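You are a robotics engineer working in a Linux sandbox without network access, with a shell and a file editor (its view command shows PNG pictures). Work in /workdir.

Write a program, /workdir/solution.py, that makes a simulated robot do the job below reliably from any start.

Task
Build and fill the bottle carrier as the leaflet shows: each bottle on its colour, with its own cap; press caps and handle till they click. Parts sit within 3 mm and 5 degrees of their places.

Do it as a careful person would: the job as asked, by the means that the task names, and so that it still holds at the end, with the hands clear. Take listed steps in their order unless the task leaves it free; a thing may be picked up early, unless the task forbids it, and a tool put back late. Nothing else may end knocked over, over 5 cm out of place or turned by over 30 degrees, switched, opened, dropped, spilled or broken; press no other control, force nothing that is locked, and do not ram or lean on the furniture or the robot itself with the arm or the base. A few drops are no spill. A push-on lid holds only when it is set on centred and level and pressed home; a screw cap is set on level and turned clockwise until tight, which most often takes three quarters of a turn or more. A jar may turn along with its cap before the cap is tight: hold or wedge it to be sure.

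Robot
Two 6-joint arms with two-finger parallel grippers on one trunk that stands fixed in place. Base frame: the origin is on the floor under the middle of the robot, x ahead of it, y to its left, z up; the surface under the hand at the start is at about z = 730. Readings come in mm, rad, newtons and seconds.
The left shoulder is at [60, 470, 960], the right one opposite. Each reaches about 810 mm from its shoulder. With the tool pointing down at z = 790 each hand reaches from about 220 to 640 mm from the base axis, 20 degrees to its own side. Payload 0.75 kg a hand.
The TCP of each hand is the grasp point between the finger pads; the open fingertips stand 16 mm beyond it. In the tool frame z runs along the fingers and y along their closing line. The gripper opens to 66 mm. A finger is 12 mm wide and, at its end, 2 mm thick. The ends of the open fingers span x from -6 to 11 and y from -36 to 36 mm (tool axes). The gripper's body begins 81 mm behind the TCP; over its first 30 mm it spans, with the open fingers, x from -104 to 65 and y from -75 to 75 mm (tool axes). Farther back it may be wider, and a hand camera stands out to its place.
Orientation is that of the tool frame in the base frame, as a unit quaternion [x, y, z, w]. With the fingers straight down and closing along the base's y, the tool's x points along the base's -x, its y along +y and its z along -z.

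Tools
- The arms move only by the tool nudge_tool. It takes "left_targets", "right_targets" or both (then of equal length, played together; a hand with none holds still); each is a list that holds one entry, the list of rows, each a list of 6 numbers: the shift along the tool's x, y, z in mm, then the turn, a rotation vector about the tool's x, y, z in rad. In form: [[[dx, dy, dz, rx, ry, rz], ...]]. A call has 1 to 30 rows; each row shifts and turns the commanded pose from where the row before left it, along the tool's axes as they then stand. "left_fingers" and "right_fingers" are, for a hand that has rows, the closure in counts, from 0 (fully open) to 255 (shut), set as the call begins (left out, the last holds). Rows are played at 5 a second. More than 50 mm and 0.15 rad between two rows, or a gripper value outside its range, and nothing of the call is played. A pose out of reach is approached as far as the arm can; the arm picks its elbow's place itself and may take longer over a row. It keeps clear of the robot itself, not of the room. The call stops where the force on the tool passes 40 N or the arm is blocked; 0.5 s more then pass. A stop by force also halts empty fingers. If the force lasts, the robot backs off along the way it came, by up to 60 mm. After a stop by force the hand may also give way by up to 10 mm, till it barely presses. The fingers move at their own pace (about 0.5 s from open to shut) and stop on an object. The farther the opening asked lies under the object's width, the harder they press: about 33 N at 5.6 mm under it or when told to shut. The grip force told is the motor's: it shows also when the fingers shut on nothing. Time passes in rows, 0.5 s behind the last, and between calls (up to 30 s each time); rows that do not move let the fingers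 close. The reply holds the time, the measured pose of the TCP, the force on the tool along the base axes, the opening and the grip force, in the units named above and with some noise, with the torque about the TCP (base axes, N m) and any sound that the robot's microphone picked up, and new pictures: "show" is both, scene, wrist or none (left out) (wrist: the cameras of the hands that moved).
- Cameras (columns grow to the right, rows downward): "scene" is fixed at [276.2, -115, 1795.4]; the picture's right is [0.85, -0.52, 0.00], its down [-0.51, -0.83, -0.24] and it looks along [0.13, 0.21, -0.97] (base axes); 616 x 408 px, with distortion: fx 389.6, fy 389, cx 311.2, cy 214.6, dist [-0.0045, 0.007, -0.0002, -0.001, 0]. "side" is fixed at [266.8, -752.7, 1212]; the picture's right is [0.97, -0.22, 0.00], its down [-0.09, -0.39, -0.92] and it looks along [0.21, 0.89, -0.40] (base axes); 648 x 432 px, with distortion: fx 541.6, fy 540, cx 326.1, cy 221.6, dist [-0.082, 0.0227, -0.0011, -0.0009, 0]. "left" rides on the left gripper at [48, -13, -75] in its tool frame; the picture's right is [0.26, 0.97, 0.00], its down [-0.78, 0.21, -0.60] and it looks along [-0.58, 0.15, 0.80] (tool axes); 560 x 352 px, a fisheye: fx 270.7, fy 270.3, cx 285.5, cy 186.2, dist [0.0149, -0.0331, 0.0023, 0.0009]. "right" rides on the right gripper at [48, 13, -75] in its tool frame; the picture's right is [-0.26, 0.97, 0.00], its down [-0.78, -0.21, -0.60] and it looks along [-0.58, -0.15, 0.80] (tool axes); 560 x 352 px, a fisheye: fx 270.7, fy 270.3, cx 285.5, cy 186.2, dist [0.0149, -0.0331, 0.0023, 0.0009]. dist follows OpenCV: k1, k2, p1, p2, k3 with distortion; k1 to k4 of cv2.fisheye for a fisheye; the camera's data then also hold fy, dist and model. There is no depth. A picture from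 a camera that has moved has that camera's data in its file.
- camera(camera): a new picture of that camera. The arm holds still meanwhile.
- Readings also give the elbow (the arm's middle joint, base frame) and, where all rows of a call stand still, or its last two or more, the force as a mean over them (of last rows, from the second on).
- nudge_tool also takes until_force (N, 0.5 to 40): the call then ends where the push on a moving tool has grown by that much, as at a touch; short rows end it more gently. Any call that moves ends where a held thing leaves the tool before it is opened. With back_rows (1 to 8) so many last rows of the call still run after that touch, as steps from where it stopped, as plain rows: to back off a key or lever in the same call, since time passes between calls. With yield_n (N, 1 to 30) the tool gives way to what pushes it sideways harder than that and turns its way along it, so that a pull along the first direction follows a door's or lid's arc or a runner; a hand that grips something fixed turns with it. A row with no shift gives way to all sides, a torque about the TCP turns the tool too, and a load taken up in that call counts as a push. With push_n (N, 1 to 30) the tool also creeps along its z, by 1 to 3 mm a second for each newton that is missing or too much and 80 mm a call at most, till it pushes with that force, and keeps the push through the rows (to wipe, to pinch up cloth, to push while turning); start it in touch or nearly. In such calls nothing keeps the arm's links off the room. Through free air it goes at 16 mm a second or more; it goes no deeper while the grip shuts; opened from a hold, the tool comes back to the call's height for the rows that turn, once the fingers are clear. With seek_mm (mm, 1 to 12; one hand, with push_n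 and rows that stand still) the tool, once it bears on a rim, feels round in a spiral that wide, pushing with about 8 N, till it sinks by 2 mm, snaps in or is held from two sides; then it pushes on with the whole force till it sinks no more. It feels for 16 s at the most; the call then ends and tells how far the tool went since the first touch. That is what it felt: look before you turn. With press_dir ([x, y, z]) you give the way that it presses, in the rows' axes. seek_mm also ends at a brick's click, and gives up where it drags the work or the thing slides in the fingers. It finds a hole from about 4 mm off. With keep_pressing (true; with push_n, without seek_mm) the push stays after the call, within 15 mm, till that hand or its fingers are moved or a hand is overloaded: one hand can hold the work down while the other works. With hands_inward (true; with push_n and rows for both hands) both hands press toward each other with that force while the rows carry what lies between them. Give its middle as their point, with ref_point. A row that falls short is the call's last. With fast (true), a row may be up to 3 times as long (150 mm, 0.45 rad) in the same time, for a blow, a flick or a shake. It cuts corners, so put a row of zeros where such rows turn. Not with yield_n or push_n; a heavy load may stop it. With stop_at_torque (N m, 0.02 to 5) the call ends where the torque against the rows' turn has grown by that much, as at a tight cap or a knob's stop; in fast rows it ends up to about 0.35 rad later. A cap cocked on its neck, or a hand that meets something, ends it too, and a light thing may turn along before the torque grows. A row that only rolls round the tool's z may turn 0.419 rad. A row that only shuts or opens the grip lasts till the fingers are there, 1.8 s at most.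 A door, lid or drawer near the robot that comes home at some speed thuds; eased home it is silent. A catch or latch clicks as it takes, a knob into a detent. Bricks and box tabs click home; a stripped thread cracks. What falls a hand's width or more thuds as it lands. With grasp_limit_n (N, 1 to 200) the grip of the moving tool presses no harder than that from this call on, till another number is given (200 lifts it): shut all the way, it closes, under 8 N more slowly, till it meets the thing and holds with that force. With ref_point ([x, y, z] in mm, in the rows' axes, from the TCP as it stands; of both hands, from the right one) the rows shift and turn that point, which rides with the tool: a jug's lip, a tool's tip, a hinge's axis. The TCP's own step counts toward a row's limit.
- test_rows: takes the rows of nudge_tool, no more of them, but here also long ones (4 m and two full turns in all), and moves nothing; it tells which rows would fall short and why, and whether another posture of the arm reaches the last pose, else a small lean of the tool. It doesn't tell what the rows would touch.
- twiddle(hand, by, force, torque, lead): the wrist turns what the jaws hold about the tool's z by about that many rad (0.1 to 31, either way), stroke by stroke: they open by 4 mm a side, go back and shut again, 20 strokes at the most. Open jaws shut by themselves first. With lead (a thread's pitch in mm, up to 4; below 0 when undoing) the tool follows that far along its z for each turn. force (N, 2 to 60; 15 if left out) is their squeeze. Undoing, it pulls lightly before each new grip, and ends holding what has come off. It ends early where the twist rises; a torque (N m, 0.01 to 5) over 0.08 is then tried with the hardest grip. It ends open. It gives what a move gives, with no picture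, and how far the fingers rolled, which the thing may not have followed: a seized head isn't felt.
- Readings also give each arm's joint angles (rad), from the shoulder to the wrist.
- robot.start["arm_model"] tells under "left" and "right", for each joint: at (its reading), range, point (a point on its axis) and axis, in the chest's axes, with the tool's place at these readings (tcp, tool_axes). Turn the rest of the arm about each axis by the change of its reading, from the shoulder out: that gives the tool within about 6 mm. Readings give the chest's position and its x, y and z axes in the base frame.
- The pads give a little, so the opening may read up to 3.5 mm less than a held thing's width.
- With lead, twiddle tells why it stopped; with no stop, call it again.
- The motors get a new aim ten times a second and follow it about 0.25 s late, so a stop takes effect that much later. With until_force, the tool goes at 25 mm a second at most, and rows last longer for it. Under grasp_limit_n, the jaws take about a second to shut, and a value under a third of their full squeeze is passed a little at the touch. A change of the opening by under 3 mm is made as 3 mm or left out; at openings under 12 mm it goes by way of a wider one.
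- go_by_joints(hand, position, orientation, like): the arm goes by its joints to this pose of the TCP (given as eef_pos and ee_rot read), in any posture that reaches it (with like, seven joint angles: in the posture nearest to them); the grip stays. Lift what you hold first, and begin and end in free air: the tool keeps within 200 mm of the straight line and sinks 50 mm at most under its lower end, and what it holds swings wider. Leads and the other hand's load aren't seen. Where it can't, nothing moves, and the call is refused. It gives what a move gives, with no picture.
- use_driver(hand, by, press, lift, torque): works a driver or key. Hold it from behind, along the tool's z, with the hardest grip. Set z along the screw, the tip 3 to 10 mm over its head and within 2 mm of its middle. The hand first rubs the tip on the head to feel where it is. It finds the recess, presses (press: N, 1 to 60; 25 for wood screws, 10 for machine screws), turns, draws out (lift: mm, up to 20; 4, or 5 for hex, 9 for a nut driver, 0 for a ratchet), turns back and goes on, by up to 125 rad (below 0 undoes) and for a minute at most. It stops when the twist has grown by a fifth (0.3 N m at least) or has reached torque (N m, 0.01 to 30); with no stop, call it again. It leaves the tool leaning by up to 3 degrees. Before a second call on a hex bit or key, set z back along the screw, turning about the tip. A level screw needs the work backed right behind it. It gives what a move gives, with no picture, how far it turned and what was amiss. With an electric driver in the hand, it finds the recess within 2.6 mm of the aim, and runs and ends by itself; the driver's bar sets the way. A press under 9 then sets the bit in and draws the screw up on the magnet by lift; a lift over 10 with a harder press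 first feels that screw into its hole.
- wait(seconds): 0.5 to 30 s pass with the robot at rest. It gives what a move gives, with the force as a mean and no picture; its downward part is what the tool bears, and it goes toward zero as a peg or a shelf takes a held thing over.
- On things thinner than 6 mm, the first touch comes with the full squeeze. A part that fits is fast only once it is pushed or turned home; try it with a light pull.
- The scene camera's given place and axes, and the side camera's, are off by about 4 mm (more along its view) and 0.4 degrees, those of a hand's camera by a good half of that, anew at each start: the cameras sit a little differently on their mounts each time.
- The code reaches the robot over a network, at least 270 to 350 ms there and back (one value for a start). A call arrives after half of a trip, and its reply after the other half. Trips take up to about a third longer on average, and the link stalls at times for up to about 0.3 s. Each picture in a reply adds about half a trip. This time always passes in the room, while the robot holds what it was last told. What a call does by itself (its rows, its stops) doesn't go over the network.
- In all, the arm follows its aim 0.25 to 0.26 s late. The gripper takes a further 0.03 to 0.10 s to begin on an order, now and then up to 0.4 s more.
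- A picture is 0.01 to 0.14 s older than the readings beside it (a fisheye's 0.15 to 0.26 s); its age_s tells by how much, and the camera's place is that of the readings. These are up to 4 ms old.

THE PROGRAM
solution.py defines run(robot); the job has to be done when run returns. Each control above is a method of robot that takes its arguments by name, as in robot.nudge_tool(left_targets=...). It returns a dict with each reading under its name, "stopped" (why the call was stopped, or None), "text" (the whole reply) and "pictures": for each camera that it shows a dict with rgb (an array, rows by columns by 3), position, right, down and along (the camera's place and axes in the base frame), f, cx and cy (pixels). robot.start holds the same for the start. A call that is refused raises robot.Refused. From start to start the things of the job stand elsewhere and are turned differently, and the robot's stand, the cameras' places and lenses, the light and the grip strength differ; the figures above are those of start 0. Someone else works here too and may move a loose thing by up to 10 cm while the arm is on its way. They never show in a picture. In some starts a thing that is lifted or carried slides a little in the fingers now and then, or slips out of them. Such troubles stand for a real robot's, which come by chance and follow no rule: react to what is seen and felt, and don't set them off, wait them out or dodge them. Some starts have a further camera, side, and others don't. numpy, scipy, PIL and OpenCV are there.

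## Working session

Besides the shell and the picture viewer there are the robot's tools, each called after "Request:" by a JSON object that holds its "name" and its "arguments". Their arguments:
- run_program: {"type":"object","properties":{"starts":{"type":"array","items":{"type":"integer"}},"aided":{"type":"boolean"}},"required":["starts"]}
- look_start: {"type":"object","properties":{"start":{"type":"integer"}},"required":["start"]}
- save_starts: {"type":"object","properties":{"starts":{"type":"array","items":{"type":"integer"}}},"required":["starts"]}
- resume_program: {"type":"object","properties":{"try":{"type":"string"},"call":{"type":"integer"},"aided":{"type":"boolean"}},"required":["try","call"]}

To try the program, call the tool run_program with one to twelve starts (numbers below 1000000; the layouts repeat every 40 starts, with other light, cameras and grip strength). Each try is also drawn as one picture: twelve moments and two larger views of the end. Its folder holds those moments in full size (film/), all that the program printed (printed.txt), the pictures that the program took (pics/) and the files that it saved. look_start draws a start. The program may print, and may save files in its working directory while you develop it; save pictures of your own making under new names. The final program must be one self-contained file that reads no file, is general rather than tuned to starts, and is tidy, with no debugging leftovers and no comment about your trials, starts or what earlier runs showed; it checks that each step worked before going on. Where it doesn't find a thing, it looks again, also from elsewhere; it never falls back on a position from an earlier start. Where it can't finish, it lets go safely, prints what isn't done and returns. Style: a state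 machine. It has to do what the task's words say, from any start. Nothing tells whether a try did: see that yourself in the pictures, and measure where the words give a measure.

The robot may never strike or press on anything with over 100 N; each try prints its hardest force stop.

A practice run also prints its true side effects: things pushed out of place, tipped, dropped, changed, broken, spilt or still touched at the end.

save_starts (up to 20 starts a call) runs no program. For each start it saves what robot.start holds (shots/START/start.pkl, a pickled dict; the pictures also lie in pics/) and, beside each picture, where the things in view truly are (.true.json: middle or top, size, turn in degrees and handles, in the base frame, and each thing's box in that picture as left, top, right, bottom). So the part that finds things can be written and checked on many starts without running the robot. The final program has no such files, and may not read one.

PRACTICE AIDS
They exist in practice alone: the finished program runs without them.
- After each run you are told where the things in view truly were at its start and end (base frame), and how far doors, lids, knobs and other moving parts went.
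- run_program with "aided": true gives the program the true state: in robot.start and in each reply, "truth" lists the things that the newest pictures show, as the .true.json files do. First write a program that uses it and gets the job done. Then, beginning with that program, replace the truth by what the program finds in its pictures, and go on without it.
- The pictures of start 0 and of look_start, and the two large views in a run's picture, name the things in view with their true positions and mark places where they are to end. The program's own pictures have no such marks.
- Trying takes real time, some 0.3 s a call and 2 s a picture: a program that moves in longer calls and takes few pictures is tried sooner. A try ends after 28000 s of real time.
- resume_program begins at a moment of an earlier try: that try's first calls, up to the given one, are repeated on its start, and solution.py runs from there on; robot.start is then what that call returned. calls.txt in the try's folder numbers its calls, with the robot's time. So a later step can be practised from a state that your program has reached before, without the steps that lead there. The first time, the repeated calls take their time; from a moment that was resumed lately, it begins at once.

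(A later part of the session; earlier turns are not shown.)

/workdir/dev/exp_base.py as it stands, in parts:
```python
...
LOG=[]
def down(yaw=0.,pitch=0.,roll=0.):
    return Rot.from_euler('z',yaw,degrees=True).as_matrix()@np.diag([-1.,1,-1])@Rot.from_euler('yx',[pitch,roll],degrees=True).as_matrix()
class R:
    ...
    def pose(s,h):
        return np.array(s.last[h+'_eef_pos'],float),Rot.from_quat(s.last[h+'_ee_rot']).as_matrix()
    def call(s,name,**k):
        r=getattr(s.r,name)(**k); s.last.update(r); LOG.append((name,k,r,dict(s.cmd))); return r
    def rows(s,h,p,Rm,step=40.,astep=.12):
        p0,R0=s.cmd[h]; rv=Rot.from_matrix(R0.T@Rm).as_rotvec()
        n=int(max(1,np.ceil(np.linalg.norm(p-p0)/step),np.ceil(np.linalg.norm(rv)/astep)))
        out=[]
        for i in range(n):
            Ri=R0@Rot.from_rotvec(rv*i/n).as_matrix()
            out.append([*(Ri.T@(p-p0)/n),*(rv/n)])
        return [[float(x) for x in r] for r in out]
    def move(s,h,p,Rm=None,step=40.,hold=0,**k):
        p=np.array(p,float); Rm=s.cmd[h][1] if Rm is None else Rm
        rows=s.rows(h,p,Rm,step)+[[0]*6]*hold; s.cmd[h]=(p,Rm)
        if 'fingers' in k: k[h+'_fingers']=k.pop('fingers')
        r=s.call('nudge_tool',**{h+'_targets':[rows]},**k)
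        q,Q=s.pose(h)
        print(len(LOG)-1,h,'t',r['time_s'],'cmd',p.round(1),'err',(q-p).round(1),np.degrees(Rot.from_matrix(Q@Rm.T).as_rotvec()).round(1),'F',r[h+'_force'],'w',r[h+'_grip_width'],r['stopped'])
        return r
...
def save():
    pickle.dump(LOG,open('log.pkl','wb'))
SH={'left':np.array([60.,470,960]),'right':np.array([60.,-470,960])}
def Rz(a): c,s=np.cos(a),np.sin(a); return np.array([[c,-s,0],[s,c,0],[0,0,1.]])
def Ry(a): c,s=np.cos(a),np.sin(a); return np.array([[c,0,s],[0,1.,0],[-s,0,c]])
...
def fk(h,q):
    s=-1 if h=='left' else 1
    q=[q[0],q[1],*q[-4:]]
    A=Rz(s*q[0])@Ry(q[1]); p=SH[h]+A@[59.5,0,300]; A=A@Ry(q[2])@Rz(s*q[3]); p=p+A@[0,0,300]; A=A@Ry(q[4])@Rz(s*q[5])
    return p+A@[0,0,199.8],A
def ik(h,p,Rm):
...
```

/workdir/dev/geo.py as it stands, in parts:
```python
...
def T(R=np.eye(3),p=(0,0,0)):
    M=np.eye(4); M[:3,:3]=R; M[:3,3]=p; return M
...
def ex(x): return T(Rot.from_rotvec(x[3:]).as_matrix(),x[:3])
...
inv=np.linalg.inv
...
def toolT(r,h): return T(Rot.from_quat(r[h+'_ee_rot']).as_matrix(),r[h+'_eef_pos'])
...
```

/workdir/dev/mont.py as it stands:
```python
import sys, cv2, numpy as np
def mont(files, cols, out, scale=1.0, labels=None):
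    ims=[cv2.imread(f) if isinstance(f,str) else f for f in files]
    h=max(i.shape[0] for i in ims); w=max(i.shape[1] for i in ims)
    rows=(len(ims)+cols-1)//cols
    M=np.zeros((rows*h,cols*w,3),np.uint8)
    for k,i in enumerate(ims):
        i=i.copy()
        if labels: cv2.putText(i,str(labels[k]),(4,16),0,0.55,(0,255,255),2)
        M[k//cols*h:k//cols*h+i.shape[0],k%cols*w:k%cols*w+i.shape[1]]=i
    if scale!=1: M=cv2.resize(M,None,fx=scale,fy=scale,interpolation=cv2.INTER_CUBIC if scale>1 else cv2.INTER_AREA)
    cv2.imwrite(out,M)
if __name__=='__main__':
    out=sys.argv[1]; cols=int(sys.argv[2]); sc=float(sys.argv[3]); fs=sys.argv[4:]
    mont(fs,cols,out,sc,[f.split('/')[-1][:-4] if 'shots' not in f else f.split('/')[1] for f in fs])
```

View /workdir/runs/005_start0/film.png

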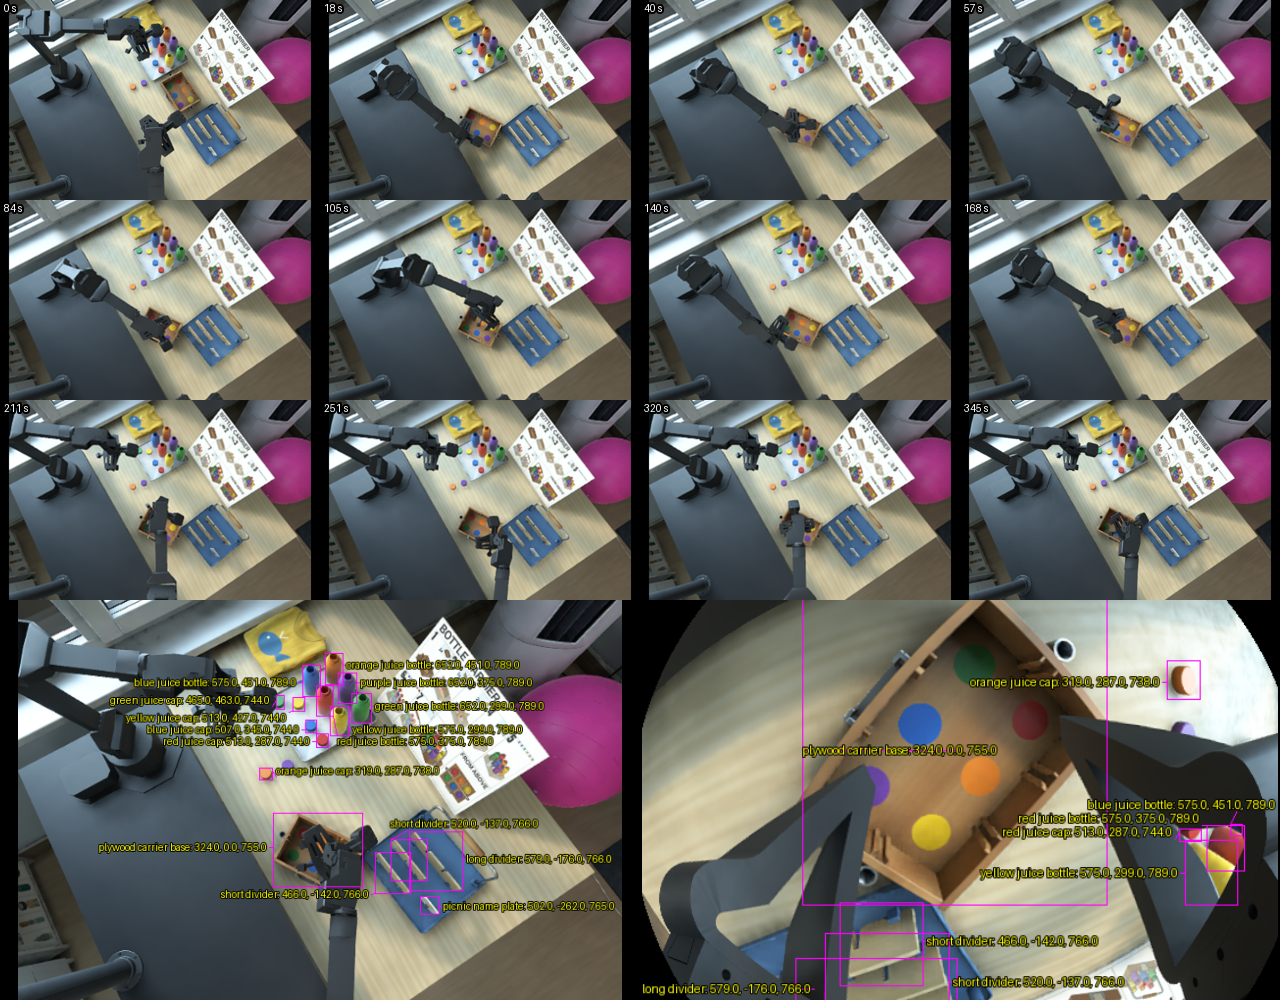

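```bash
cd /workdir; cat > dev/m6.py <<'E'
import sys; sys.path.insert(0,'dev')
from geo import *
from exp_base import fk,Rz,Ry,SH
D=pickle.load(open('dev/err5.pkl','rb'))
def chain(h,q):
    s=-1 if h=='left' else 1
    A=Rz(s*q[0]); ax=[np.array([0,0,s*1.]),A[:,1]]; pt=[SH[h],SH[h]]
    A=A@Ry(q[1]); e=SH[h]+A@[59.5,0,300]; ax.append(A[:,1]); pt.append(e)
    A=A@Ry(q[2]); w=e+A@[0,0,300]; ax.append(s*A[:,2]); pt.append(w)
    A=A@Rz(s*q[3]); ax.append(A[:,1]); pt.append(w)
    A=A@Ry(q[4]); ax.append(s*A[:,2]); pt.append(w); A=A@Rz(s*q[5])
    return np.array(ax),np.array(pt),A
def grav(h,q):
    ax,pt,A=chain(h,q); ms=[(.8,(pt[1]+pt[2])*.5+0,1),(.75,(pt[2]+pt[3])*.5,2),(.9,pt[3]+A@[-8,0,85],5)]
    t=np.zeros(6)
    for m,c,last in ms:
        for j in range(last+1): t[j]+=ax[j]@np.cross((c-pt[j])/1000,[0,0,-9.81*m])
    return t
def six(q): return np.array([q[0],q[1],*q[3:]])
def run(rec,h,use,verbose=False):
    rec=[r for r in rec if r['good']>.72]; G=[grav(h,six(r['q'])) for r in rec]
    def res(x):
        out=[]
        for r,g in zip(rec,G):
            q=six(r['q']); dq=x[:6]*.01+('g' in use)*x[6:12]*.01*g+('s' in use)*x[18:24]*.01*np.tanh(g/.03)+('l' in use)*x[27:33]*.01*(q-q0)
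            p,R=fk(h,q); p2,R2=fk(h,q+dq); C=T(R2,p2)@inv(T(R,p))@r['cam']@ex(x[12:18]*[1,1,1,.01,.01,.01])
            Cw=T(p=[320,0,730])@ex([x[24],x[25],0,0,0,x[26]*.01])@T(p=[-320,0,-730])@r['true']
            tc=inv(r['cam'])@r['tool']; A=C@tc; B=Cw@tc
            out.append(np.r_[B[:3,3]-A[:3,3],np.degrees(Rot.from_matrix(B[:3,:3]@A[:3,:3].T).as_rotvec())*3])
        return np.r_[np.ravel(out),x*.01,x[24:27]*1.]
    q0=np.mean([six(r['q']) for r in rec],0)
    s=least_squares(res,np.zeros(33),loss='soft_l1'); E=s.fun[:6*len(rec)].reshape(-1,6)/[1,1,1,3,3,3]
    print(h,use,'rms',E.std(0),'off',np.degrees(s.x[:6]*.01),'mount',s.x[12:15],np.degrees(s.x[15:18]*.01))
    for k,a,b in(('g',6,12),('s',18,24),('l',27,33)):
        if k in use: print('      ',k,np.degrees(s.x[a:b]*.01))
    if verbose:
        for r,e,g in zip(rec,E,G):
            ax,pt,A=chain(h,six(r['q'])); J=np.vstack([np.cross(ax,r['tool'][:3,3]-pt).T,ax.T]); print(r['i'],e,np.degrees(np.linalg.solve(J,np.r_[e[:3],np.radians(e[3:])])),g)
if __name__=='__main__':
    for (s,h),rec in D.items():
        for use in('','g','gs'): run(rec,h,use)
E
time python3 dev/m6.py
```

```text
left  rms [0.22 0.34 0.29 0.11 0.15 0.07] off [ 0.78  0.43 -0.43 -3.11  1.43 -6.07] mount [-2.21  1.23 -2.63] [ 0.04  2.37 -3.1 ]
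left g rms [0.24 0.37 0.29 0.09 0.1  0.07] off [ 0.77  0.27 -0.6  -3.12  1.46 -4.82] mount [-1.1   0.9  -2.21] [ 0.02  1.59 -2.11]
       g [-0.    0.01  0.07  0.46  0.14  3.05]
left gs rms [0.24 0.34 0.3  0.1  0.09 0.07] off [ 0.77  0.13 -0.26 -3.12  1.47 -4.99] mount [-1.23  0.89 -2.17] [ 0.02  1.7  -2.25]
       g [-0.    0.01  0.05  0.4  -0.41  1.15]
       s [ 0.    0.13 -0.26  0.02  0.06  0.07]
right  rms [0.41 0.52 0.89 0.09 0.15 0.11] off [ 0.52 -0.24 -0.11 -1.17 -0.05 19.23] mount [-17.49   4.12   4.98] [ -0.16  14.02 -18.53]
right g rms [0.43 0.48 0.91 0.09 0.13 0.12] off [ 0.52 -0.36 -0.27 -1.15  0.01 21.09] mount [-18.84   4.27   5.84] [ -0.16  15.15 -20.01]
       g [0.   0.01 0.05 0.49 0.29 1.15]
right gs rms [0.44 0.48 0.91 0.09 0.13 0.12] off [ 0.52 -0.18 -0.14 -1.15  0.01 22.33] mount [-19.74   4.6    6.09] [ -0.16  15.89 -21.  ]
       g [0.   0.01 0.05 0.7  0.32 1.12]
       s [-0.   -0.18 -0.14 -0.04 -0.    0.  ]
left  rms [0.36 0.47 0.62 0.15 0.2  0.15] off [ -1.1    0.31  -0.24   0.82   1.97 -16.11] mount [-12.83   2.13   0.2 ] [  0.05   9.68 -12.31]
left g rms [0.36 0.52 0.62 0.14 0.17 0.15] off [ -1.09   0.2   -0.59   0.79   2.01 -12.92] mount [-10.13   1.37   0.17] [ 0.04  7.74 -9.76]
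       g [0.   0.01 0.11 0.36 0.32 5.99]
left gs rms [0.37 0.51 0.62 0.14 0.17 0.15] off [ -1.09   0.1   -0.29   0.79   2.02 -13.49] mount [-10.6    1.44   0.26] [  0.04   8.09 -10.21]
       g [0.   0.01 0.1  0.37 0.04 6.36]
       s [-0.    0.1  -0.29  0.    0.04 -0.01]
right  rms [0.31 0.27 0.49 0.16 0.13 0.06] off [ -1.08  -0.     0.02   1.29   1.49 -15.92] mount [11.63  0.14  5.52] [-0.09 -6.47  8.94]
right g rms [0.31 0.27 0.49 0.14 0.11 0.05] off [ -1.06   0.31  -0.32   1.25   1.43 -12.01] mount [8.52 0.01 4.41] [-0.04 -4.12  5.8 ]
       g [-0.   -0.02  0.07 -0.64  0.01 -0.38]
right gs rms [0.3  0.27 0.49 0.14 0.11 0.05] off [ -1.06   0.17  -0.18   1.26   1.44 -13.56] mount [9.79 0.21 4.55] [-0.04 -5.04  7.04]
       g [ 0.   -0.02  0.08 -0.7  -0.2   7.54]
       s [-0.    0.17 -0.18  0.01  0.04 -0.29]
left  rms [0.37 0.34 0.38 0.1  0.09 0.07] off [-0.43 -0.32  0.53  3.27 -2.15 12.98] mount [13.66  0.58  2.62] [-0.37 -8.5  11.64]
left g rms [0.36 0.37 0.32 0.11 0.06 0.06] off [-0.47 -0.83 -0.21  3.24 -2.26 10.83] mount [11.9   0.04  2.48] [-0.36 -7.23  9.86]
       g [ 0.    0.04  0.31  0.38 -0.41  2.03]
left gs rms [0.36 0.36 0.32 0.11 0.06 0.06] off [-0.46 -0.41 -0.1   3.23 -2.25  8.94] mount [10.32 -0.24  2.27] [-0.36 -6.09  8.35]
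       g [ 0.    0.04  0.3   0.4  -0.85  1.39]
       s [-0.   -0.41 -0.1  -0.01  0.05  0.02]
right  rms [0.38 0.33 0.54 0.11 0.11 0.08] off [-0.47 -0.39  0.41  0.43  0.27 -0.85] mount [ 2.52  0.9  -1.  ] [ 0.08 -2.    3.01]
right g rms [0.41 0.3  0.54 0.12 0.1  0.08] off [-0.47 -0.24  0.01  0.43  0.28  2.18] mount [-0.03  0.87 -1.14] [ 0.1  -0.19  0.59]
       g [-0.   -0.01  0.09 -0.12  0.24  1.98]
right gs rms [0.41 0.3  0.54 0.12 0.1  0.08] off [-0.47 -0.12 -0.02  0.42  0.28  1.35] mount [ 0.69  0.88 -1.14] [ 0.09 -0.68  1.25]
       g [-0.   -0.01  0.11  0.02  0.17  2.16]
       s [ 0.   -0.12 -0.02 -0.03  0.01 -0.01]
real	0m40.106s
user	0m40.263s
sys	0m0.032s
```

```bash
cd /workdir; cat > dev/plot.py <<'E'
import numpy as np, cv2
COL=[(255,0,0),(0,0,255),(0,150,0),(200,0,200),(0,150,200),(150,150,0),(0,0,0),(120,120,120)]
def plot(series,title='',W=480,H=300,line=False,ylim=None):
    im=np.full((H,W,3),255,np.uint8); X=np.concatenate([np.asarray(s[0],float) for s in series]); Y=np.concatenate([np.asarray(s[1],float) for s in series])
    x0,x1=np.nanmin(X),np.nanmax(X)+1e-9; y0,y1=ylim or (np.nanmin(Y),np.nanmax(Y)+1e-9)
    f=lambda x,y:(int(40+(x-x0)/(x1-x0)*(W-50)),int(H-20-(y-y0)/(y1-y0)*(H-40)))
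    def ticks(a,b):
        s=10**np.floor(np.log10((b-a)/3)); s*=[k for k in(1,2,5,10) if (b-a)/(s*k)<8][0]; return np.arange(np.ceil(a/s),b/s)*s
    for t in ticks(x0,x1): cv2.line(im,f(t,y0),f(t,y1),(225,)*3); cv2.putText(im,f'{t:g}',(f(t,y0)[0]-8,H-5),0,.35,0)
    for t in ticks(y0,y1): cv2.line(im,f(x0,t),f(x1,t),(225,)*3); cv2.putText(im,f'{t:.3g}',(2,f(x0,t)[1]+3),0,.35,0)
    for k,(x,y) in enumerate(series):
        P=[f(a,b) for a,b in zip(x,y) if np.isfinite(a) and np.isfinite(b)]
        for p in P: cv2.circle(im,p,2,COL[k%8],-1)
        if line:
            for a,b in zip(P,P[1:]): cv2.line(im,a,b,COL[k%8])
    cv2.putText(im,title,(45,13),0,.45,0); return im
E
python3 - <<'E'
import sys; sys.path.insert(0,'dev')
from m6 import *
from exp_base import ik
from plot import plot
from mont import mont
S={}
for n,run_ in enumerate(['005_start0','005_start3','005_start4']):
    L=pickle.load(open(f'runs/{run_}/log.pkl','rb'))
    for h in('left','right'):
        prev=None; rows=[]
        for name,k,r,c in L[11:]:
            if name!='nudge_tool' or h+'_targets' not in k: continue
            qc=six(ik(h,*c[h])[0]); qm=six(r[h+'_joint angles'])
            if prev is not None and abs(qc-prev).max()>1e-3: d=qc-prev
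            if prev is not None and r.get('pictures'): rows.append((d,qm-qc,grav(h,qm)))
            prev=qc
        S[run_,h]=[np.array(x) for x in zip(*rows)]
ims=[]
for j in range(6): ims.append(plot([(np.tanh(v[0][:,j]*5),np.degrees(v[1][:,j])) for v in S.values()],f'j{j} err vs move'))
for j in (1,2,4): ims.append(plot([(v[2][:,j],np.degrees(v[1][:,j])) for v in S.values()],f'j{j} err vs grav'))
mont(ims,3,'view/a.png')
E
```

```text
Traceback (most recent call last):
  File "<stdin>", line 15, in <module>
NameError: name 'd' is not defined. Did you mean: 'D'?
```

View /workdir/view/a.png

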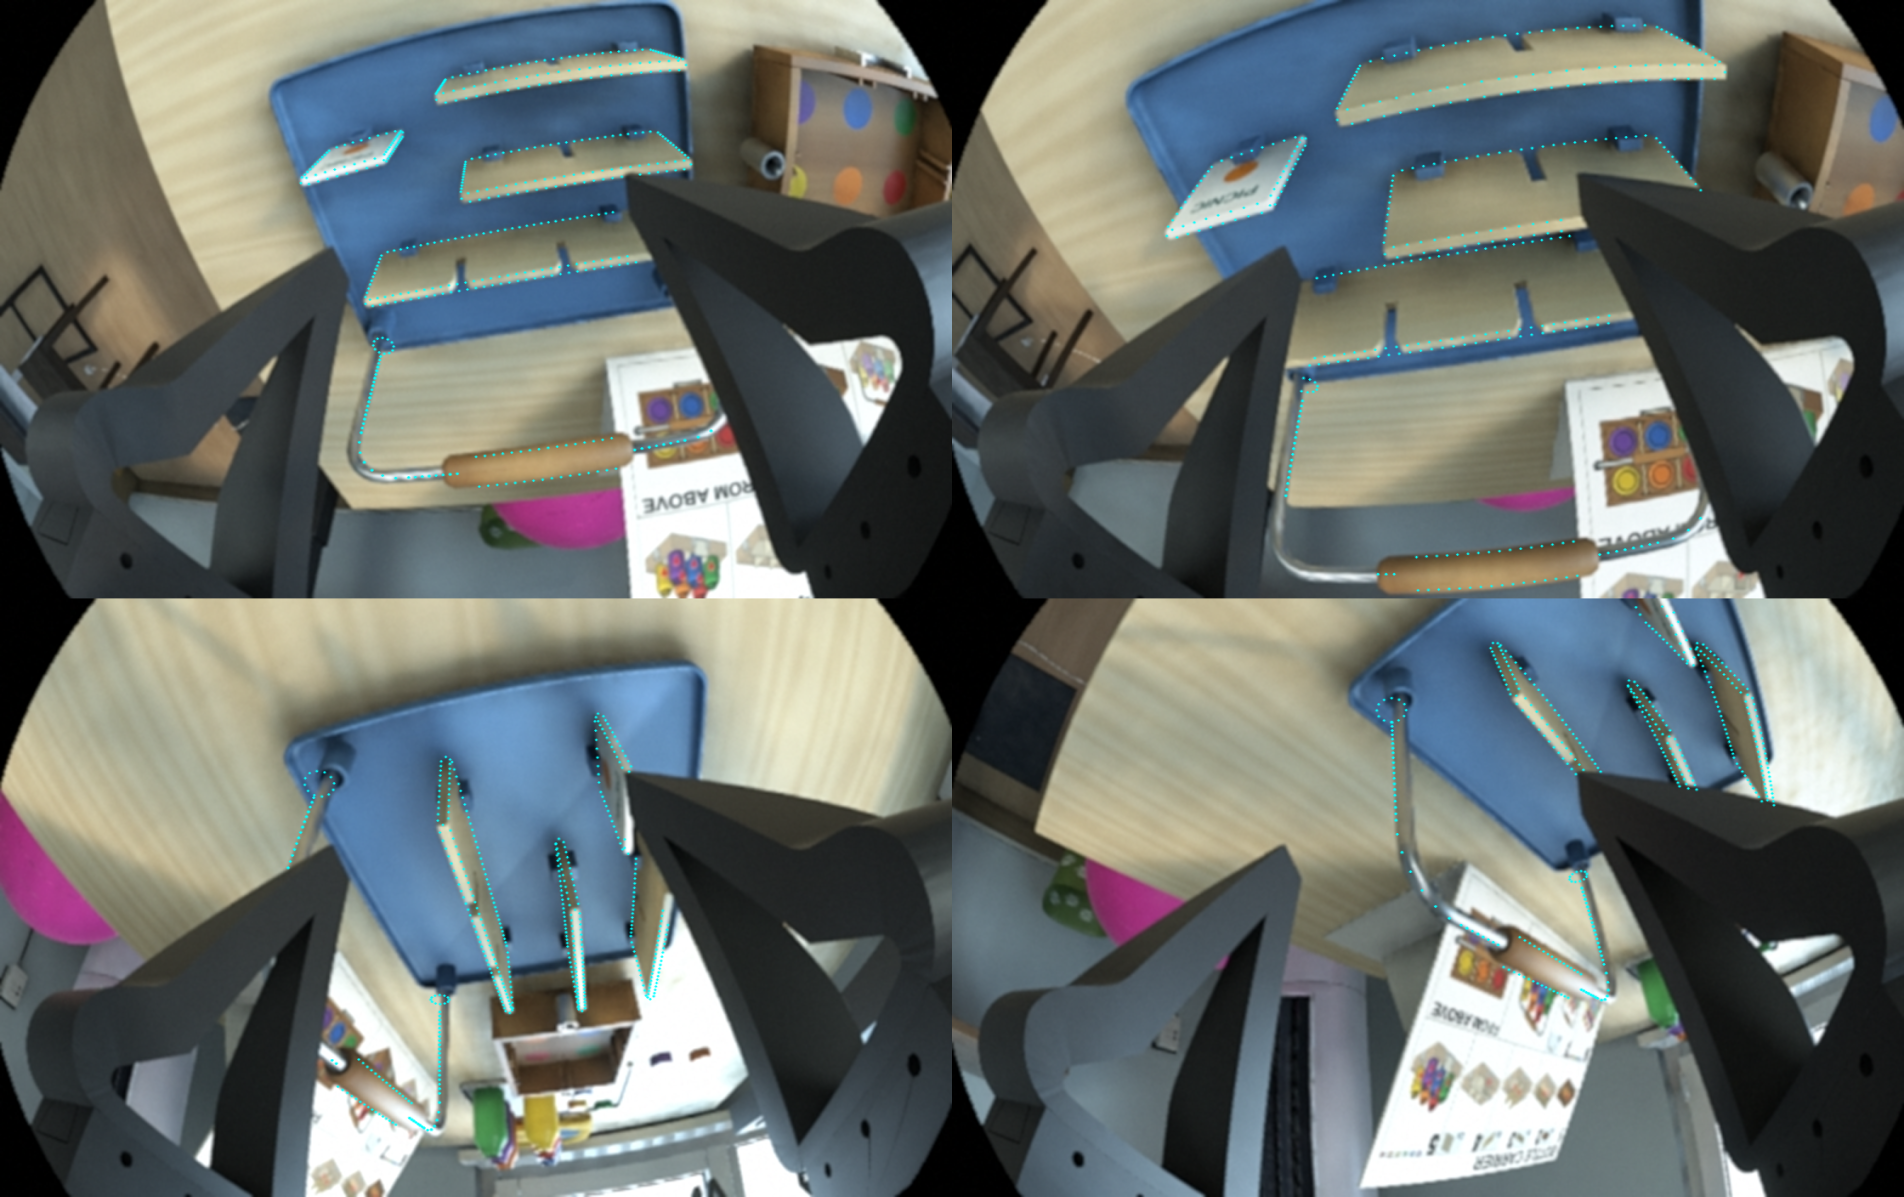

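```bash
cd /workdir; rm view/a.png; python3 - <<'E'
import sys; sys.path.insert(0,'dev')
from m6 import *
from exp_base import ik
from plot import plot
from mont import mont
S={}
for n,run_ in enumerate(['005_start0','005_start3','005_start4']):
    L=pickle.load(open(f'runs/{run_}/log.pkl','rb'))
    for h in('left','right'):
        prev=None; rows=[]
        for name,k,r,c in L[11:]:
            if name!='nudge_tool' or h+'_targets' not in k or not r.get('pictures'): continue
            qc=six(ik(h,*c[h])[0]); qm=six(r[h+'_joint angles'])
            if prev is not None: rows.append((qc-prev,qm-qc,grav(h,qm)))
            prev=qc
        S[run_,h]=[np.array(x) for x in zip(*rows)]
ims=[]
for j in range(6): ims.append(plot([(np.tanh(v[0][:,j]*5),np.degrees(v[1][:,j])) for v in S.values()],f'j{j} err vs move'))
for j in (1,2,4): ims.append(plot([(v[2][:,j],np.degrees(v[1][:,j])) for v in S.values()],f'j{j} err vs grav'))
mont(ims,3,'view/a.png')
E
```

```text
(no output)
```

View /workdir/view/a.png

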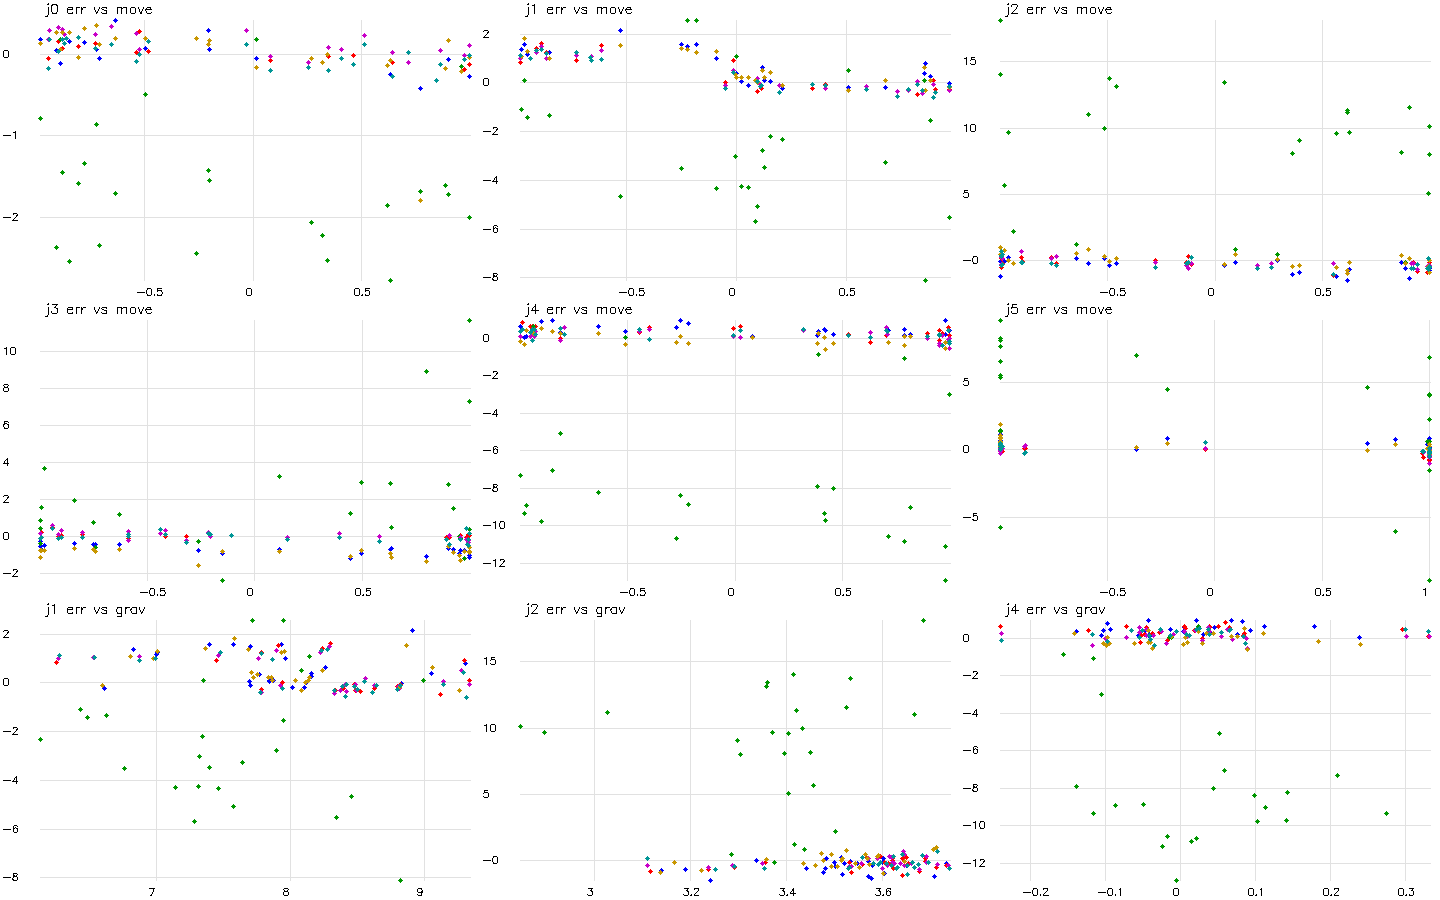

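```bash
cd /workdir; cat > dev/e4.py <<'E'
def run(robot):
    sys.stdout=open('out.txt','w')
    try:
        r=R(robot); h='right'
        def short(x): print('   TXT',[l for l in x['text'].split('\n') if not l.startswith(('left_','right_','chest','time_s'))])
        def gbj(p,Rm):
            q,d=ik(h,p,Rm); r.cmd[h]=(np.array(p,float),Rm)
            x=r.call('go_by_joints',hand=h,position=[float(v) for v in p],orientation=Rot.from_matrix(Rm).as_quat().tolist(),like=q.tolist())
            print('gbj',x['time_s'],(r.pose(h)[0]-p).round(1),np.degrees(np.array(x[h+'_joint angles'])-q).round(2)); short(x)
        r.move('left',[300,380,1000])
        gbj([300,-100,850],down(60,-15)); r.move(h,r.cmd[h][0]); r.move(h,r.cmd[h][0])
        x=r.call('test_rows',right_targets=[[[0,0,0,0,0,0]]]); short(x)
        x=r.call('test_rows',right_targets=[[[-500,0,0,0,0,0]]]); short(x)
        gbj([300,-100,852],down(60,-15)); gbj([300,-100,852],down(60,-15)); gbj([300,-40,820],down(60,-15))
        q=ik(h,*r.cmd[h])[0]; st=np.radians([.06,.15,0,.12,.12,.12,.12])
        for sg in [1]*14+[-1]*24+[1]*24:
            q=q+sg*st; p,Rm=fk(h,q); rows=r.rows(h,p,Rm); r.cmd[h]=(p,Rm); r.call('nudge_tool',right_targets=[rows])
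        print('END',len(LOG))
        gbj([300,-40,790],down(60,-15)); r.move(h,[300,-40,770],fingers=255,hold=3)
        for i in range(16): r.move(h,r.cmd[h][0]+[0,0,-3],hold=2)
        for i in range(10): r.move(h,r.cmd[h][0]+[0,0,6],hold=2)
        for uf in (2,5,10):
            gbj([300,-40,790],down(60,-15)); r.move(h,[300,-40,775])
            short(r.move(h,[300,-40,715],step=3,until_force=uf)); r.move(h,r.cmd[h][0],hold=2); r.move(h,r.cmd[h][0]+[0,0,40],hold=2); r.move(h,r.cmd[h][0]+[0,0,-15],hold=2)
        gbj([300,-40,790],down(60,-15)); r.move(h,[300,-40,755])
        short(r.move(h,r.cmd[h][0],hold=10,push_n=15,press_dir=(r.cmd[h][1].T@[0,0,-1]).tolist())); r.move(h,r.cmd[h][0],hold=2); r.move(h,r.cmd[h][0]+[0,0,40],hold=2); r.move(h,r.cmd[h][0]+[0,0,-15],hold=2)
    finally: save(); sys.stdout.flush()
E
cat dev/exp_base.py dev/e4.py > solution.py
```

```text
(no output)
```

Request:
{"name": "run_program", "arguments": {"starts": [0]}}

```text
start 0: the program ran to its end; ended at 154 s after 123 calls; force stops 1, the hardest at 41 N; side effects: none; picture: runs/006_start0/film.png
truly, at the start (base frame, mm): plywood carrier base middle [528.0, 112.0, 755.0], turned -91.0 degrees; long divider middle [578.0, -170.0, 766.0], turned -88.0 degrees; short divider middle [522.0, -127.0, 766.0], turned -88.0 degrees; short divider middle [467.0, -128.0, 766.0], turned -88.0 degrees; picnic name plate middle [496.0, -250.0, 765.0], turned -88.0 degrees; red juice bottle middle [575.0, 375.0, 789.0], turned -90.0 degrees; orange juice bottle middle [652.0, 451.0, 789.0], turned -90.0 degrees; yellow juice bottle middle [575.0, 299.0, 789.0], turned -90.0 degrees; green juice bottle middle [652.0, 299.0, 789.0], turned -90.0 degrees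; blue juice bottle middle [575.0, 451.0, 789.0], turned -90.0 degrees; purple juice bottle middle [652.0, 375.0, 789.0], turned -90.0 degrees; red juice cap middle [513.0, 287.0, 744.0], turned -90.0 degrees; orange juice cap middle [319.0, 287.0, 738.0], turned -78.0 degrees; yellow juice cap middle [513.0, 427.0, 744.0], turned -90.0 degrees; green juice cap middle [465.0, 463.0, 744.0], turned -90.0 degrees; blue juice cap middle [507.0, 345.0, 744.0], turned -23.0 degrees
truly, at the end (base frame, mm): plywood carrier base middle [528.0, 112.0, 755.0], turned -91.0 degrees; long divider middle [578.0, -170.0, 766.0], turned -88.0 degrees; short divider middle [522.0, -127.0, 766.0], turned -88.0 degrees; short divider middle [467.0, -128.0, 766.0], turned -88.0 degrees; picnic name plate middle [496.0, -250.0, 765.0], turned -88.0 degrees; red juice bottle middle [575.0, 375.0, 789.0], turned -90.0 degrees; orange juice bottle middle [652.0, 451.0, 789.0], turned -90.0 degrees; yellow juice bottle middle [575.0, 299.0, 789.0], turned -90.0 degrees; green juice bottle middle [652.0, 299.0, 789.0], turned -90.0 degrees; blue juice bottle middle [575.0, 451.0, 789.0], turned -90.0 degrees; purple juice bottle middle [652.0, 375.0, 789.0], turned -90.0 degrees; red juice cap middle [513.0, 287.0, 744.0], turned -90.0 degrees; orange juice cap middle [319.0, 287.0, 738.0], turned -78.0 degrees; yellow juice cap middle [513.0, 427.0, 744.0], turned -90.0 degrees; green juice cap middle [465.0, 463.0, 744.0], turned -90.0 degrees; blue juice cap middle [507.0, 345.0, 744.0], turned -23.0 degrees
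```

```bash
cd /workdir; cut -c1-330 runs/006_start0/out.txt | sed 's/ right t / /; s/  */ /g'; python3 - <<'E'
import sys; sys.path.insert(0,'dev')
from m6 import *
from exp_base import ik
from plot import plot
from mont import mont
L=pickle.load(open(f'runs/006_start0/log.pkl','rb'))[9:72]; h='right'
qc=np.degrees([six(ik(h,*c[h])[0]) for n,k,r,c in L]); qm=np.degrees([six(ik(h,r[h+'_eef_pos'],toolT(r,h)[:3,:3])[0]) for n,k,r,c in L])
mont([plot([(qc[a:b,j]-qc[0,j],qm[a:b,j]-qc[0,j]) for a,b in((0,15),(14,39),(38,63))],f'j{j}',line=True) for j in range(6)],3,'view/a.png')
E
```

```text
1 left t 1.5 cmd [ 300. 380. 1000.] err [ 2.9 -1.8 0. ] [-0.1 -0.2 -0. ] F [4.0, -1.6, 0.0] w 66.0 None
gbj 3.7 [ -3.1 -2.8 -13.3] [ 0.14 1.76 0. -0.08 -0.11 0.3 0.26]
 TXT []
3 4.8 cmd [ 300. -100. 850.] err [ -3.2 -2.9 -13.4] [-1.6 1.1 0.1] F [2.6, 3.3, -1.9] w 66.0 None
4 5.8 cmd [ 300. -100. 850.] err [ -3.2 -3. -13.4] [-1.6 1.1 0.1] F [2.3, 3.8, -1.6] w 66.0 None
 TXT ['every row is in reach']
 TXT ['right hand would fall short: row 1 (row 1: the arm is stretched; short by 294.0 mm and 0.0 rad; no clear posture reaches the last pose from here)']
gbj 7.6 [ -3. -3.1 -14.6] [ 0.14 1.76 0. 0.25 -0.1 -0.15 0.19]
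 TXT []
gbj 8.6 [ -3. -3.2 -14.4] [ 0.14 1.65 0. 0.25 -0.1 -0.15 0.19]
 TXT []
gbj 9.9 [-3.5 -5.1 -6. ] [-0.02 0.13 0. 0.92 0.22 -0.18 -0.11]
 TXT []
END 72
gbj 76.7 [-4.9 -6.3 -6.7] [-0.02 0.33 0. 0.78 0.6 0.5 -0.28]
 TXT []
73 78.3 cmd [300. -40. 770.] err [-2.3 -4.8 -5.6] [-0.8 0.5 -0.2] F [-1.3, -3.4, 0.9] w 0.0 None
74 79.8 cmd [300. -40. 767.] err [-3. -5.8 -5.9] [-1.3 0.8 -0.2] F [-1.6, -2.4, 1.9] w 0.0 None
75 81.2 cmd [300. -40. 764.] err [-2.8 -5.5 -5.3] [-1.2 0.7 -0.2] F [-1.9, -3.3, 1.9] w 0.0 None
76 82.7 cmd [300. -40. 761.] err [-2.7 -5.6 -5.1] [-1.3 0.8 -0.2] F [-2.1, -3.0, 1.9] w 0.0 None
77 84.1 cmd [300. -40. 758.] err [-2.9 -5.6 -5.4] [-1.2 0.7 -0.2] F [-1.2, -1.8, 1.6] w 0.0 None
78 85.6 cmd [300. -40. 755.] err [-2.1 -4.7 -3.9] [-0.8 0.5 -0.2] F [-1.0, -2.1, 2.5] w 0.0 None
79 87.0 cmd [300. -40. 752.] err [-2.2 -4.7 -4. ] [-1. 0.5 -0.2] F [-0.7, -1.3, 2.5] w 0.0 None
80 88.5 cmd [300. -40. 749.] err [-2.2 -4.7 -2.8] [-0.8 0.5 -0.2] F [-1.4, -3.4, 8.1] w 0.0 None
81 89.9 cmd [300. -40. 746.] err [-2. -4.7 0.1] [-0.8 0.5 -0.2] F [-4.3, -8.4, 13.4] w 0.0 None
82 91.4 cmd [300. -40. 743.] err [-1.9 -4.7 3. ] [-0.8 0.5 -0.2] F [-7.1, -12.7, 21.5] w 0.0 None
83 92.8 cmd [300. -40. 740.] err [-1.8 -4.6 6. ] [-0.8 0.5 -0.2] F [-8.2, -16.8, 28.1] w 0.0 None
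84 94.3 cmd [300. -40. 737.] err [-0.4 -5.6 9.6] [-1. 0.5 -0.2] F [-0.8, -2.7, 0.3] w 0.0 stopped in row 3 (right hand): the force on the tool passed its limit at 41 N (the readings are from after the stop); the commanded pose is now the measured one
85 95.8 cmd [300. -40. 734.] err [-1.1 -5.2 12.5] [-1. 0.5 -0.2] F [-1.3, -3.4, 1.5] w 0.0 None
86 97.2 cmd [300. -40. 731.] err [-1. -5.1 15.3] [-1. 0.5 -0.2] F [-3.2, -6.9, 9.7] w 0.0 None
87 98.6 cmd [300. -40. 728.] err [-0.9 -5.1 18.2] [-0.9 0.4 -0.2] F [-5.6, -10.9, 15.7] w 0.0 None
88 100.1 cmd [300. -40. 725.] err [-0.7 -5. 21.1] [-0.9 0.4 -0.2] F [-8.6, -16.7, 25.0] w 0.0 None
89 101.5 cmd [300. -40. 722.] err [-0.7 -5. 24.1] [-0.9 0.4 -0.2] F [-9.6, -19.2, 29.4] w 0.0 None
90 103.0 cmd [300. -40. 728.] err [-0.8 -5. 18.2] [-0.9 0.4 -0.2] F [-8.8, -13.8, 19.7] w 0.0 None
91 104.4 cmd [300. -40. 734.] err [-1. -5.1 12.2] [-1. 0.5 -0.2] F [-2.6, -4.6, 10.2] w 0.0 None
92 105.8 cmd [300. -40. 740.] err [-1.4 -5.5 6.4] [-1.1 0.6 -0.2] F [0.3, 1.0, -1.1] w 0.0 None
93 107.3 cmd [300. -40. 746.] err [-2.6 -6.9 1.2] [-1.7 0.9 -0.2] F [2.0, 2.8, -3.8] w 0.0 None
94 108.7 cmd [300. -40. 752.] err [-2.5 -6.9 0.9] [-1.7 0.9 -0.2] F [2.0, 2.6, -3.3] w 0.0 None
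95 110.1 cmd [300. -40. 758.] err [-2.7 -6.8 0.8] [-1.7 0.9 -0.2] F [2.4, 3.4, -3.6] w 0.0 None
96 111.6 cmd [300. -40. 764.] err [-2.8 -7.3 0.3] [-1.9 0.9 -0.1] F [2.1, 2.9, -3.6] w 0.0 None
97 113.0 cmd [300. -40. 770.] err [-3.1 -7. 0. ] [-1.8 1. -0.1] F [1.0, 1.7, -2.9] w 0.0 None
98 114.5 cmd [300. -40. 776.] err [-3.6 -7.8 -1.4] [-2.1 1.1 -0.1] F [1.6, 0.3, -4.2] w 0.0 None
99 115.9 cmd [300. -40. 782.] err [-3.7 -8. -1.9] [-2.1 1.1 -0.1] F [0.3, 0.9, -2.9] w 0.0 None
gbj 116.9 [-2. -5.1 -8.8] [-0.02 0.85 0. 0.27 -0.14 0.38 0.24]
 TXT ['stops so far: 1, the hardest at 41 N']
101 118.0 cmd [300. -40. 775.] err [-0.5 -2.9 -2.5] [-0.7 0.3 -0.3] F [-0.2, -0.6, 1.6] w 0.0 None
102 120.9 cmd [300. -40. 715.] err [-1. -3.5 31.1] [-0.7 0.3 -0.2] F [-0.2, -0.4, 1.5] w 0.0 stopped in row 10 (right hand): the force on the tool changed by as much as was asked; the commanded pose now lies on the row's line, as far along as the tool got
 TXT ["right joints allow a turn about the tool's z of: [2.967, -2.967]", 'stops so far: 1, the hardest at 41 N', "stopped in row 10 (right hand): the force on the tool changed by as much as was asked; the commanded pose now lies on the row's line, as far along as the tool got"]
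103 122.4 cmd [300. -40. 715.] err [-1.1 -3.6 31.2] [-0.8 0.4 -0.2] F [1.4, 2.3, -0.1] w 0.0 None
104 123.8 cmd [300. -40. 755.] err [-2.5 -6.5 21.3] [-1.7 0.9 -0.2] F [0.7, 1.4, -3.1] w 0.0 None
105 125.2 cmd [300. -40. 740.] err [-0.7 -2.7 35.6] [-0.5 0.1 -0.3] F [0.4, 0.4, 3.0] w 0.0 None
gbj 126.3 [ -2.3 -4.9 -15. ] [-0.02 1.65 0. 0.38 -0.26 -0.65 0.35]
 TXT ['stops so far: 1, the hardest at 41 N']
107 127.4 cmd [300. -40. 775.] err [-1. -2.2 -2.8] [-0.5 0.1 -0.3] F [-0.7, -0.4, 1.7] w 0.0 None
108 130.4 cmd [300. -40. 715.] err [-1.7 -3.1 31.4] [-0.5 0.1 -0.3] F [1.0, 1.1, 0.3] w 0.0 stopped in row 11 (right hand): the force on the tool changed by as much as was asked; the commanded pose now lies on the row's line, as far along as the tool got
 TXT ["right joints allow a turn about the tool's z of: [2.967, -2.967]", 'stops so far: 1, the hardest at 41 N', "stopped in row 11 (right hand): the force on the tool changed by as much as was asked; the commanded pose now lies on the row's line, as far along as the tool got"]
109 131.9 cmd [300. -40. 715.] err [-1.9 -3.6 31.5] [-0.7 0.3 -0.2] F [1.2, 2.2, 0.8] w 0.0 None
110 133.3 cmd [300. -40. 755.] err [-3.9 -6.4 22.2] [-1.7 0.8 -0.2] F [1.5, 2.6, -3.3] w 0.0 None
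111 134.8 cmd [300. -40. 740.] err [-1.5 -2.2 36.8] [-0.3 0.1 -0.3] F [0.3, 0.5, 2.4] w 0.0 None
gbj 135.8 [ -3.2 -5. -14.2] [ 0.09 1.42 0. 0.61 -0.37 -0.65 0.52]
 TXT ['stops so far: 1, the hardest at 41 N']
113 136.8 cmd [300. -40. 775.] err [-1.4 -2.5 -3. ] [-0.3 0.1 -0.3] F [0.3, -0.3, 1.9] w 0.0 None
114 139.9 cmd [300. -40. 715.] err [-1.9 -3.7 31.5] [-0.6 0.2 -0.2] F [1.0, 0.2, 1.4] w 0.0 stopped in row 11 (right hand): the force on the tool changed by as much as was asked; the commanded pose now lies on the row's line, as far along as the tool got
 TXT ["right joints allow a turn about the tool's z of: [2.967, -2.967]", 'stops so far: 1, the hardest at 41 N', "stopped in row 11 (right hand): the force on the tool changed by as much as was asked; the commanded pose now lies on the row's line, as far along as the tool got"]
115 141.4 cmd [300. -40. 715.] err [-2.1 -4. 31.5] [-0.8 0.2 -0.2] F [1.0, -0.6, 0.2] w 0.0 None
116 142.8 cmd [300. -40. 755.] err [-4.4 -6.9 23.5] [-1.8 0.8 -0.1] F [1.0, 1.4, -2.8] w 0.0 None
117 144.2 cmd [300. -40. 740.] err [-2.1 -3. 37.4] [-0.6 0.2 -0.2] F [-0.1, -1.0, 1.6] w 0.0 None
gbj 145.3 [ -3.1 -5. -13.3] [ 0.15 1.25 0. 0.61 -0.37 -0.53 0.52]
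 TXT ['stops so far: 1, the hardest at 41 N']
119 146.4 cmd [300. -40. 755.] err [-2. -3. -2.6] [-0.4 0. -0.2] F [0.6, 0.3, 0.6] w 0.0 None
120 149.4 cmd [300. -40. 755.] err [-1.8 -3.9 -8.9] [-0.4 0. -0.2] F [-4.2, -7.8, 17.8] w 0.0 None
 TXT ["right joints allow a turn about the tool's z of: [2.967, -1.745]", 'stops so far: 1, the hardest at 41 N']
121 150.8 cmd [300. -40. 755.] err [-1.8 -3.9 -8.9] [-0.4 0. -0.2] F [-4.2, -8.5, 17.9] w 0.0 None
122 152.2 cmd [300. -40. 795.] err [ -3.9 -6.6 -26.6] [-1.4 0.5 -0.1] F [2.3, 3.7, -4.1] w 0.0 None
123 153.7 cmd [300. -40. 780.] err [ -2.3 -3.6 -13.5] [-0.4 0. -0.2] F [-0.4, 0.6, 1.5] w 0.0 None
```

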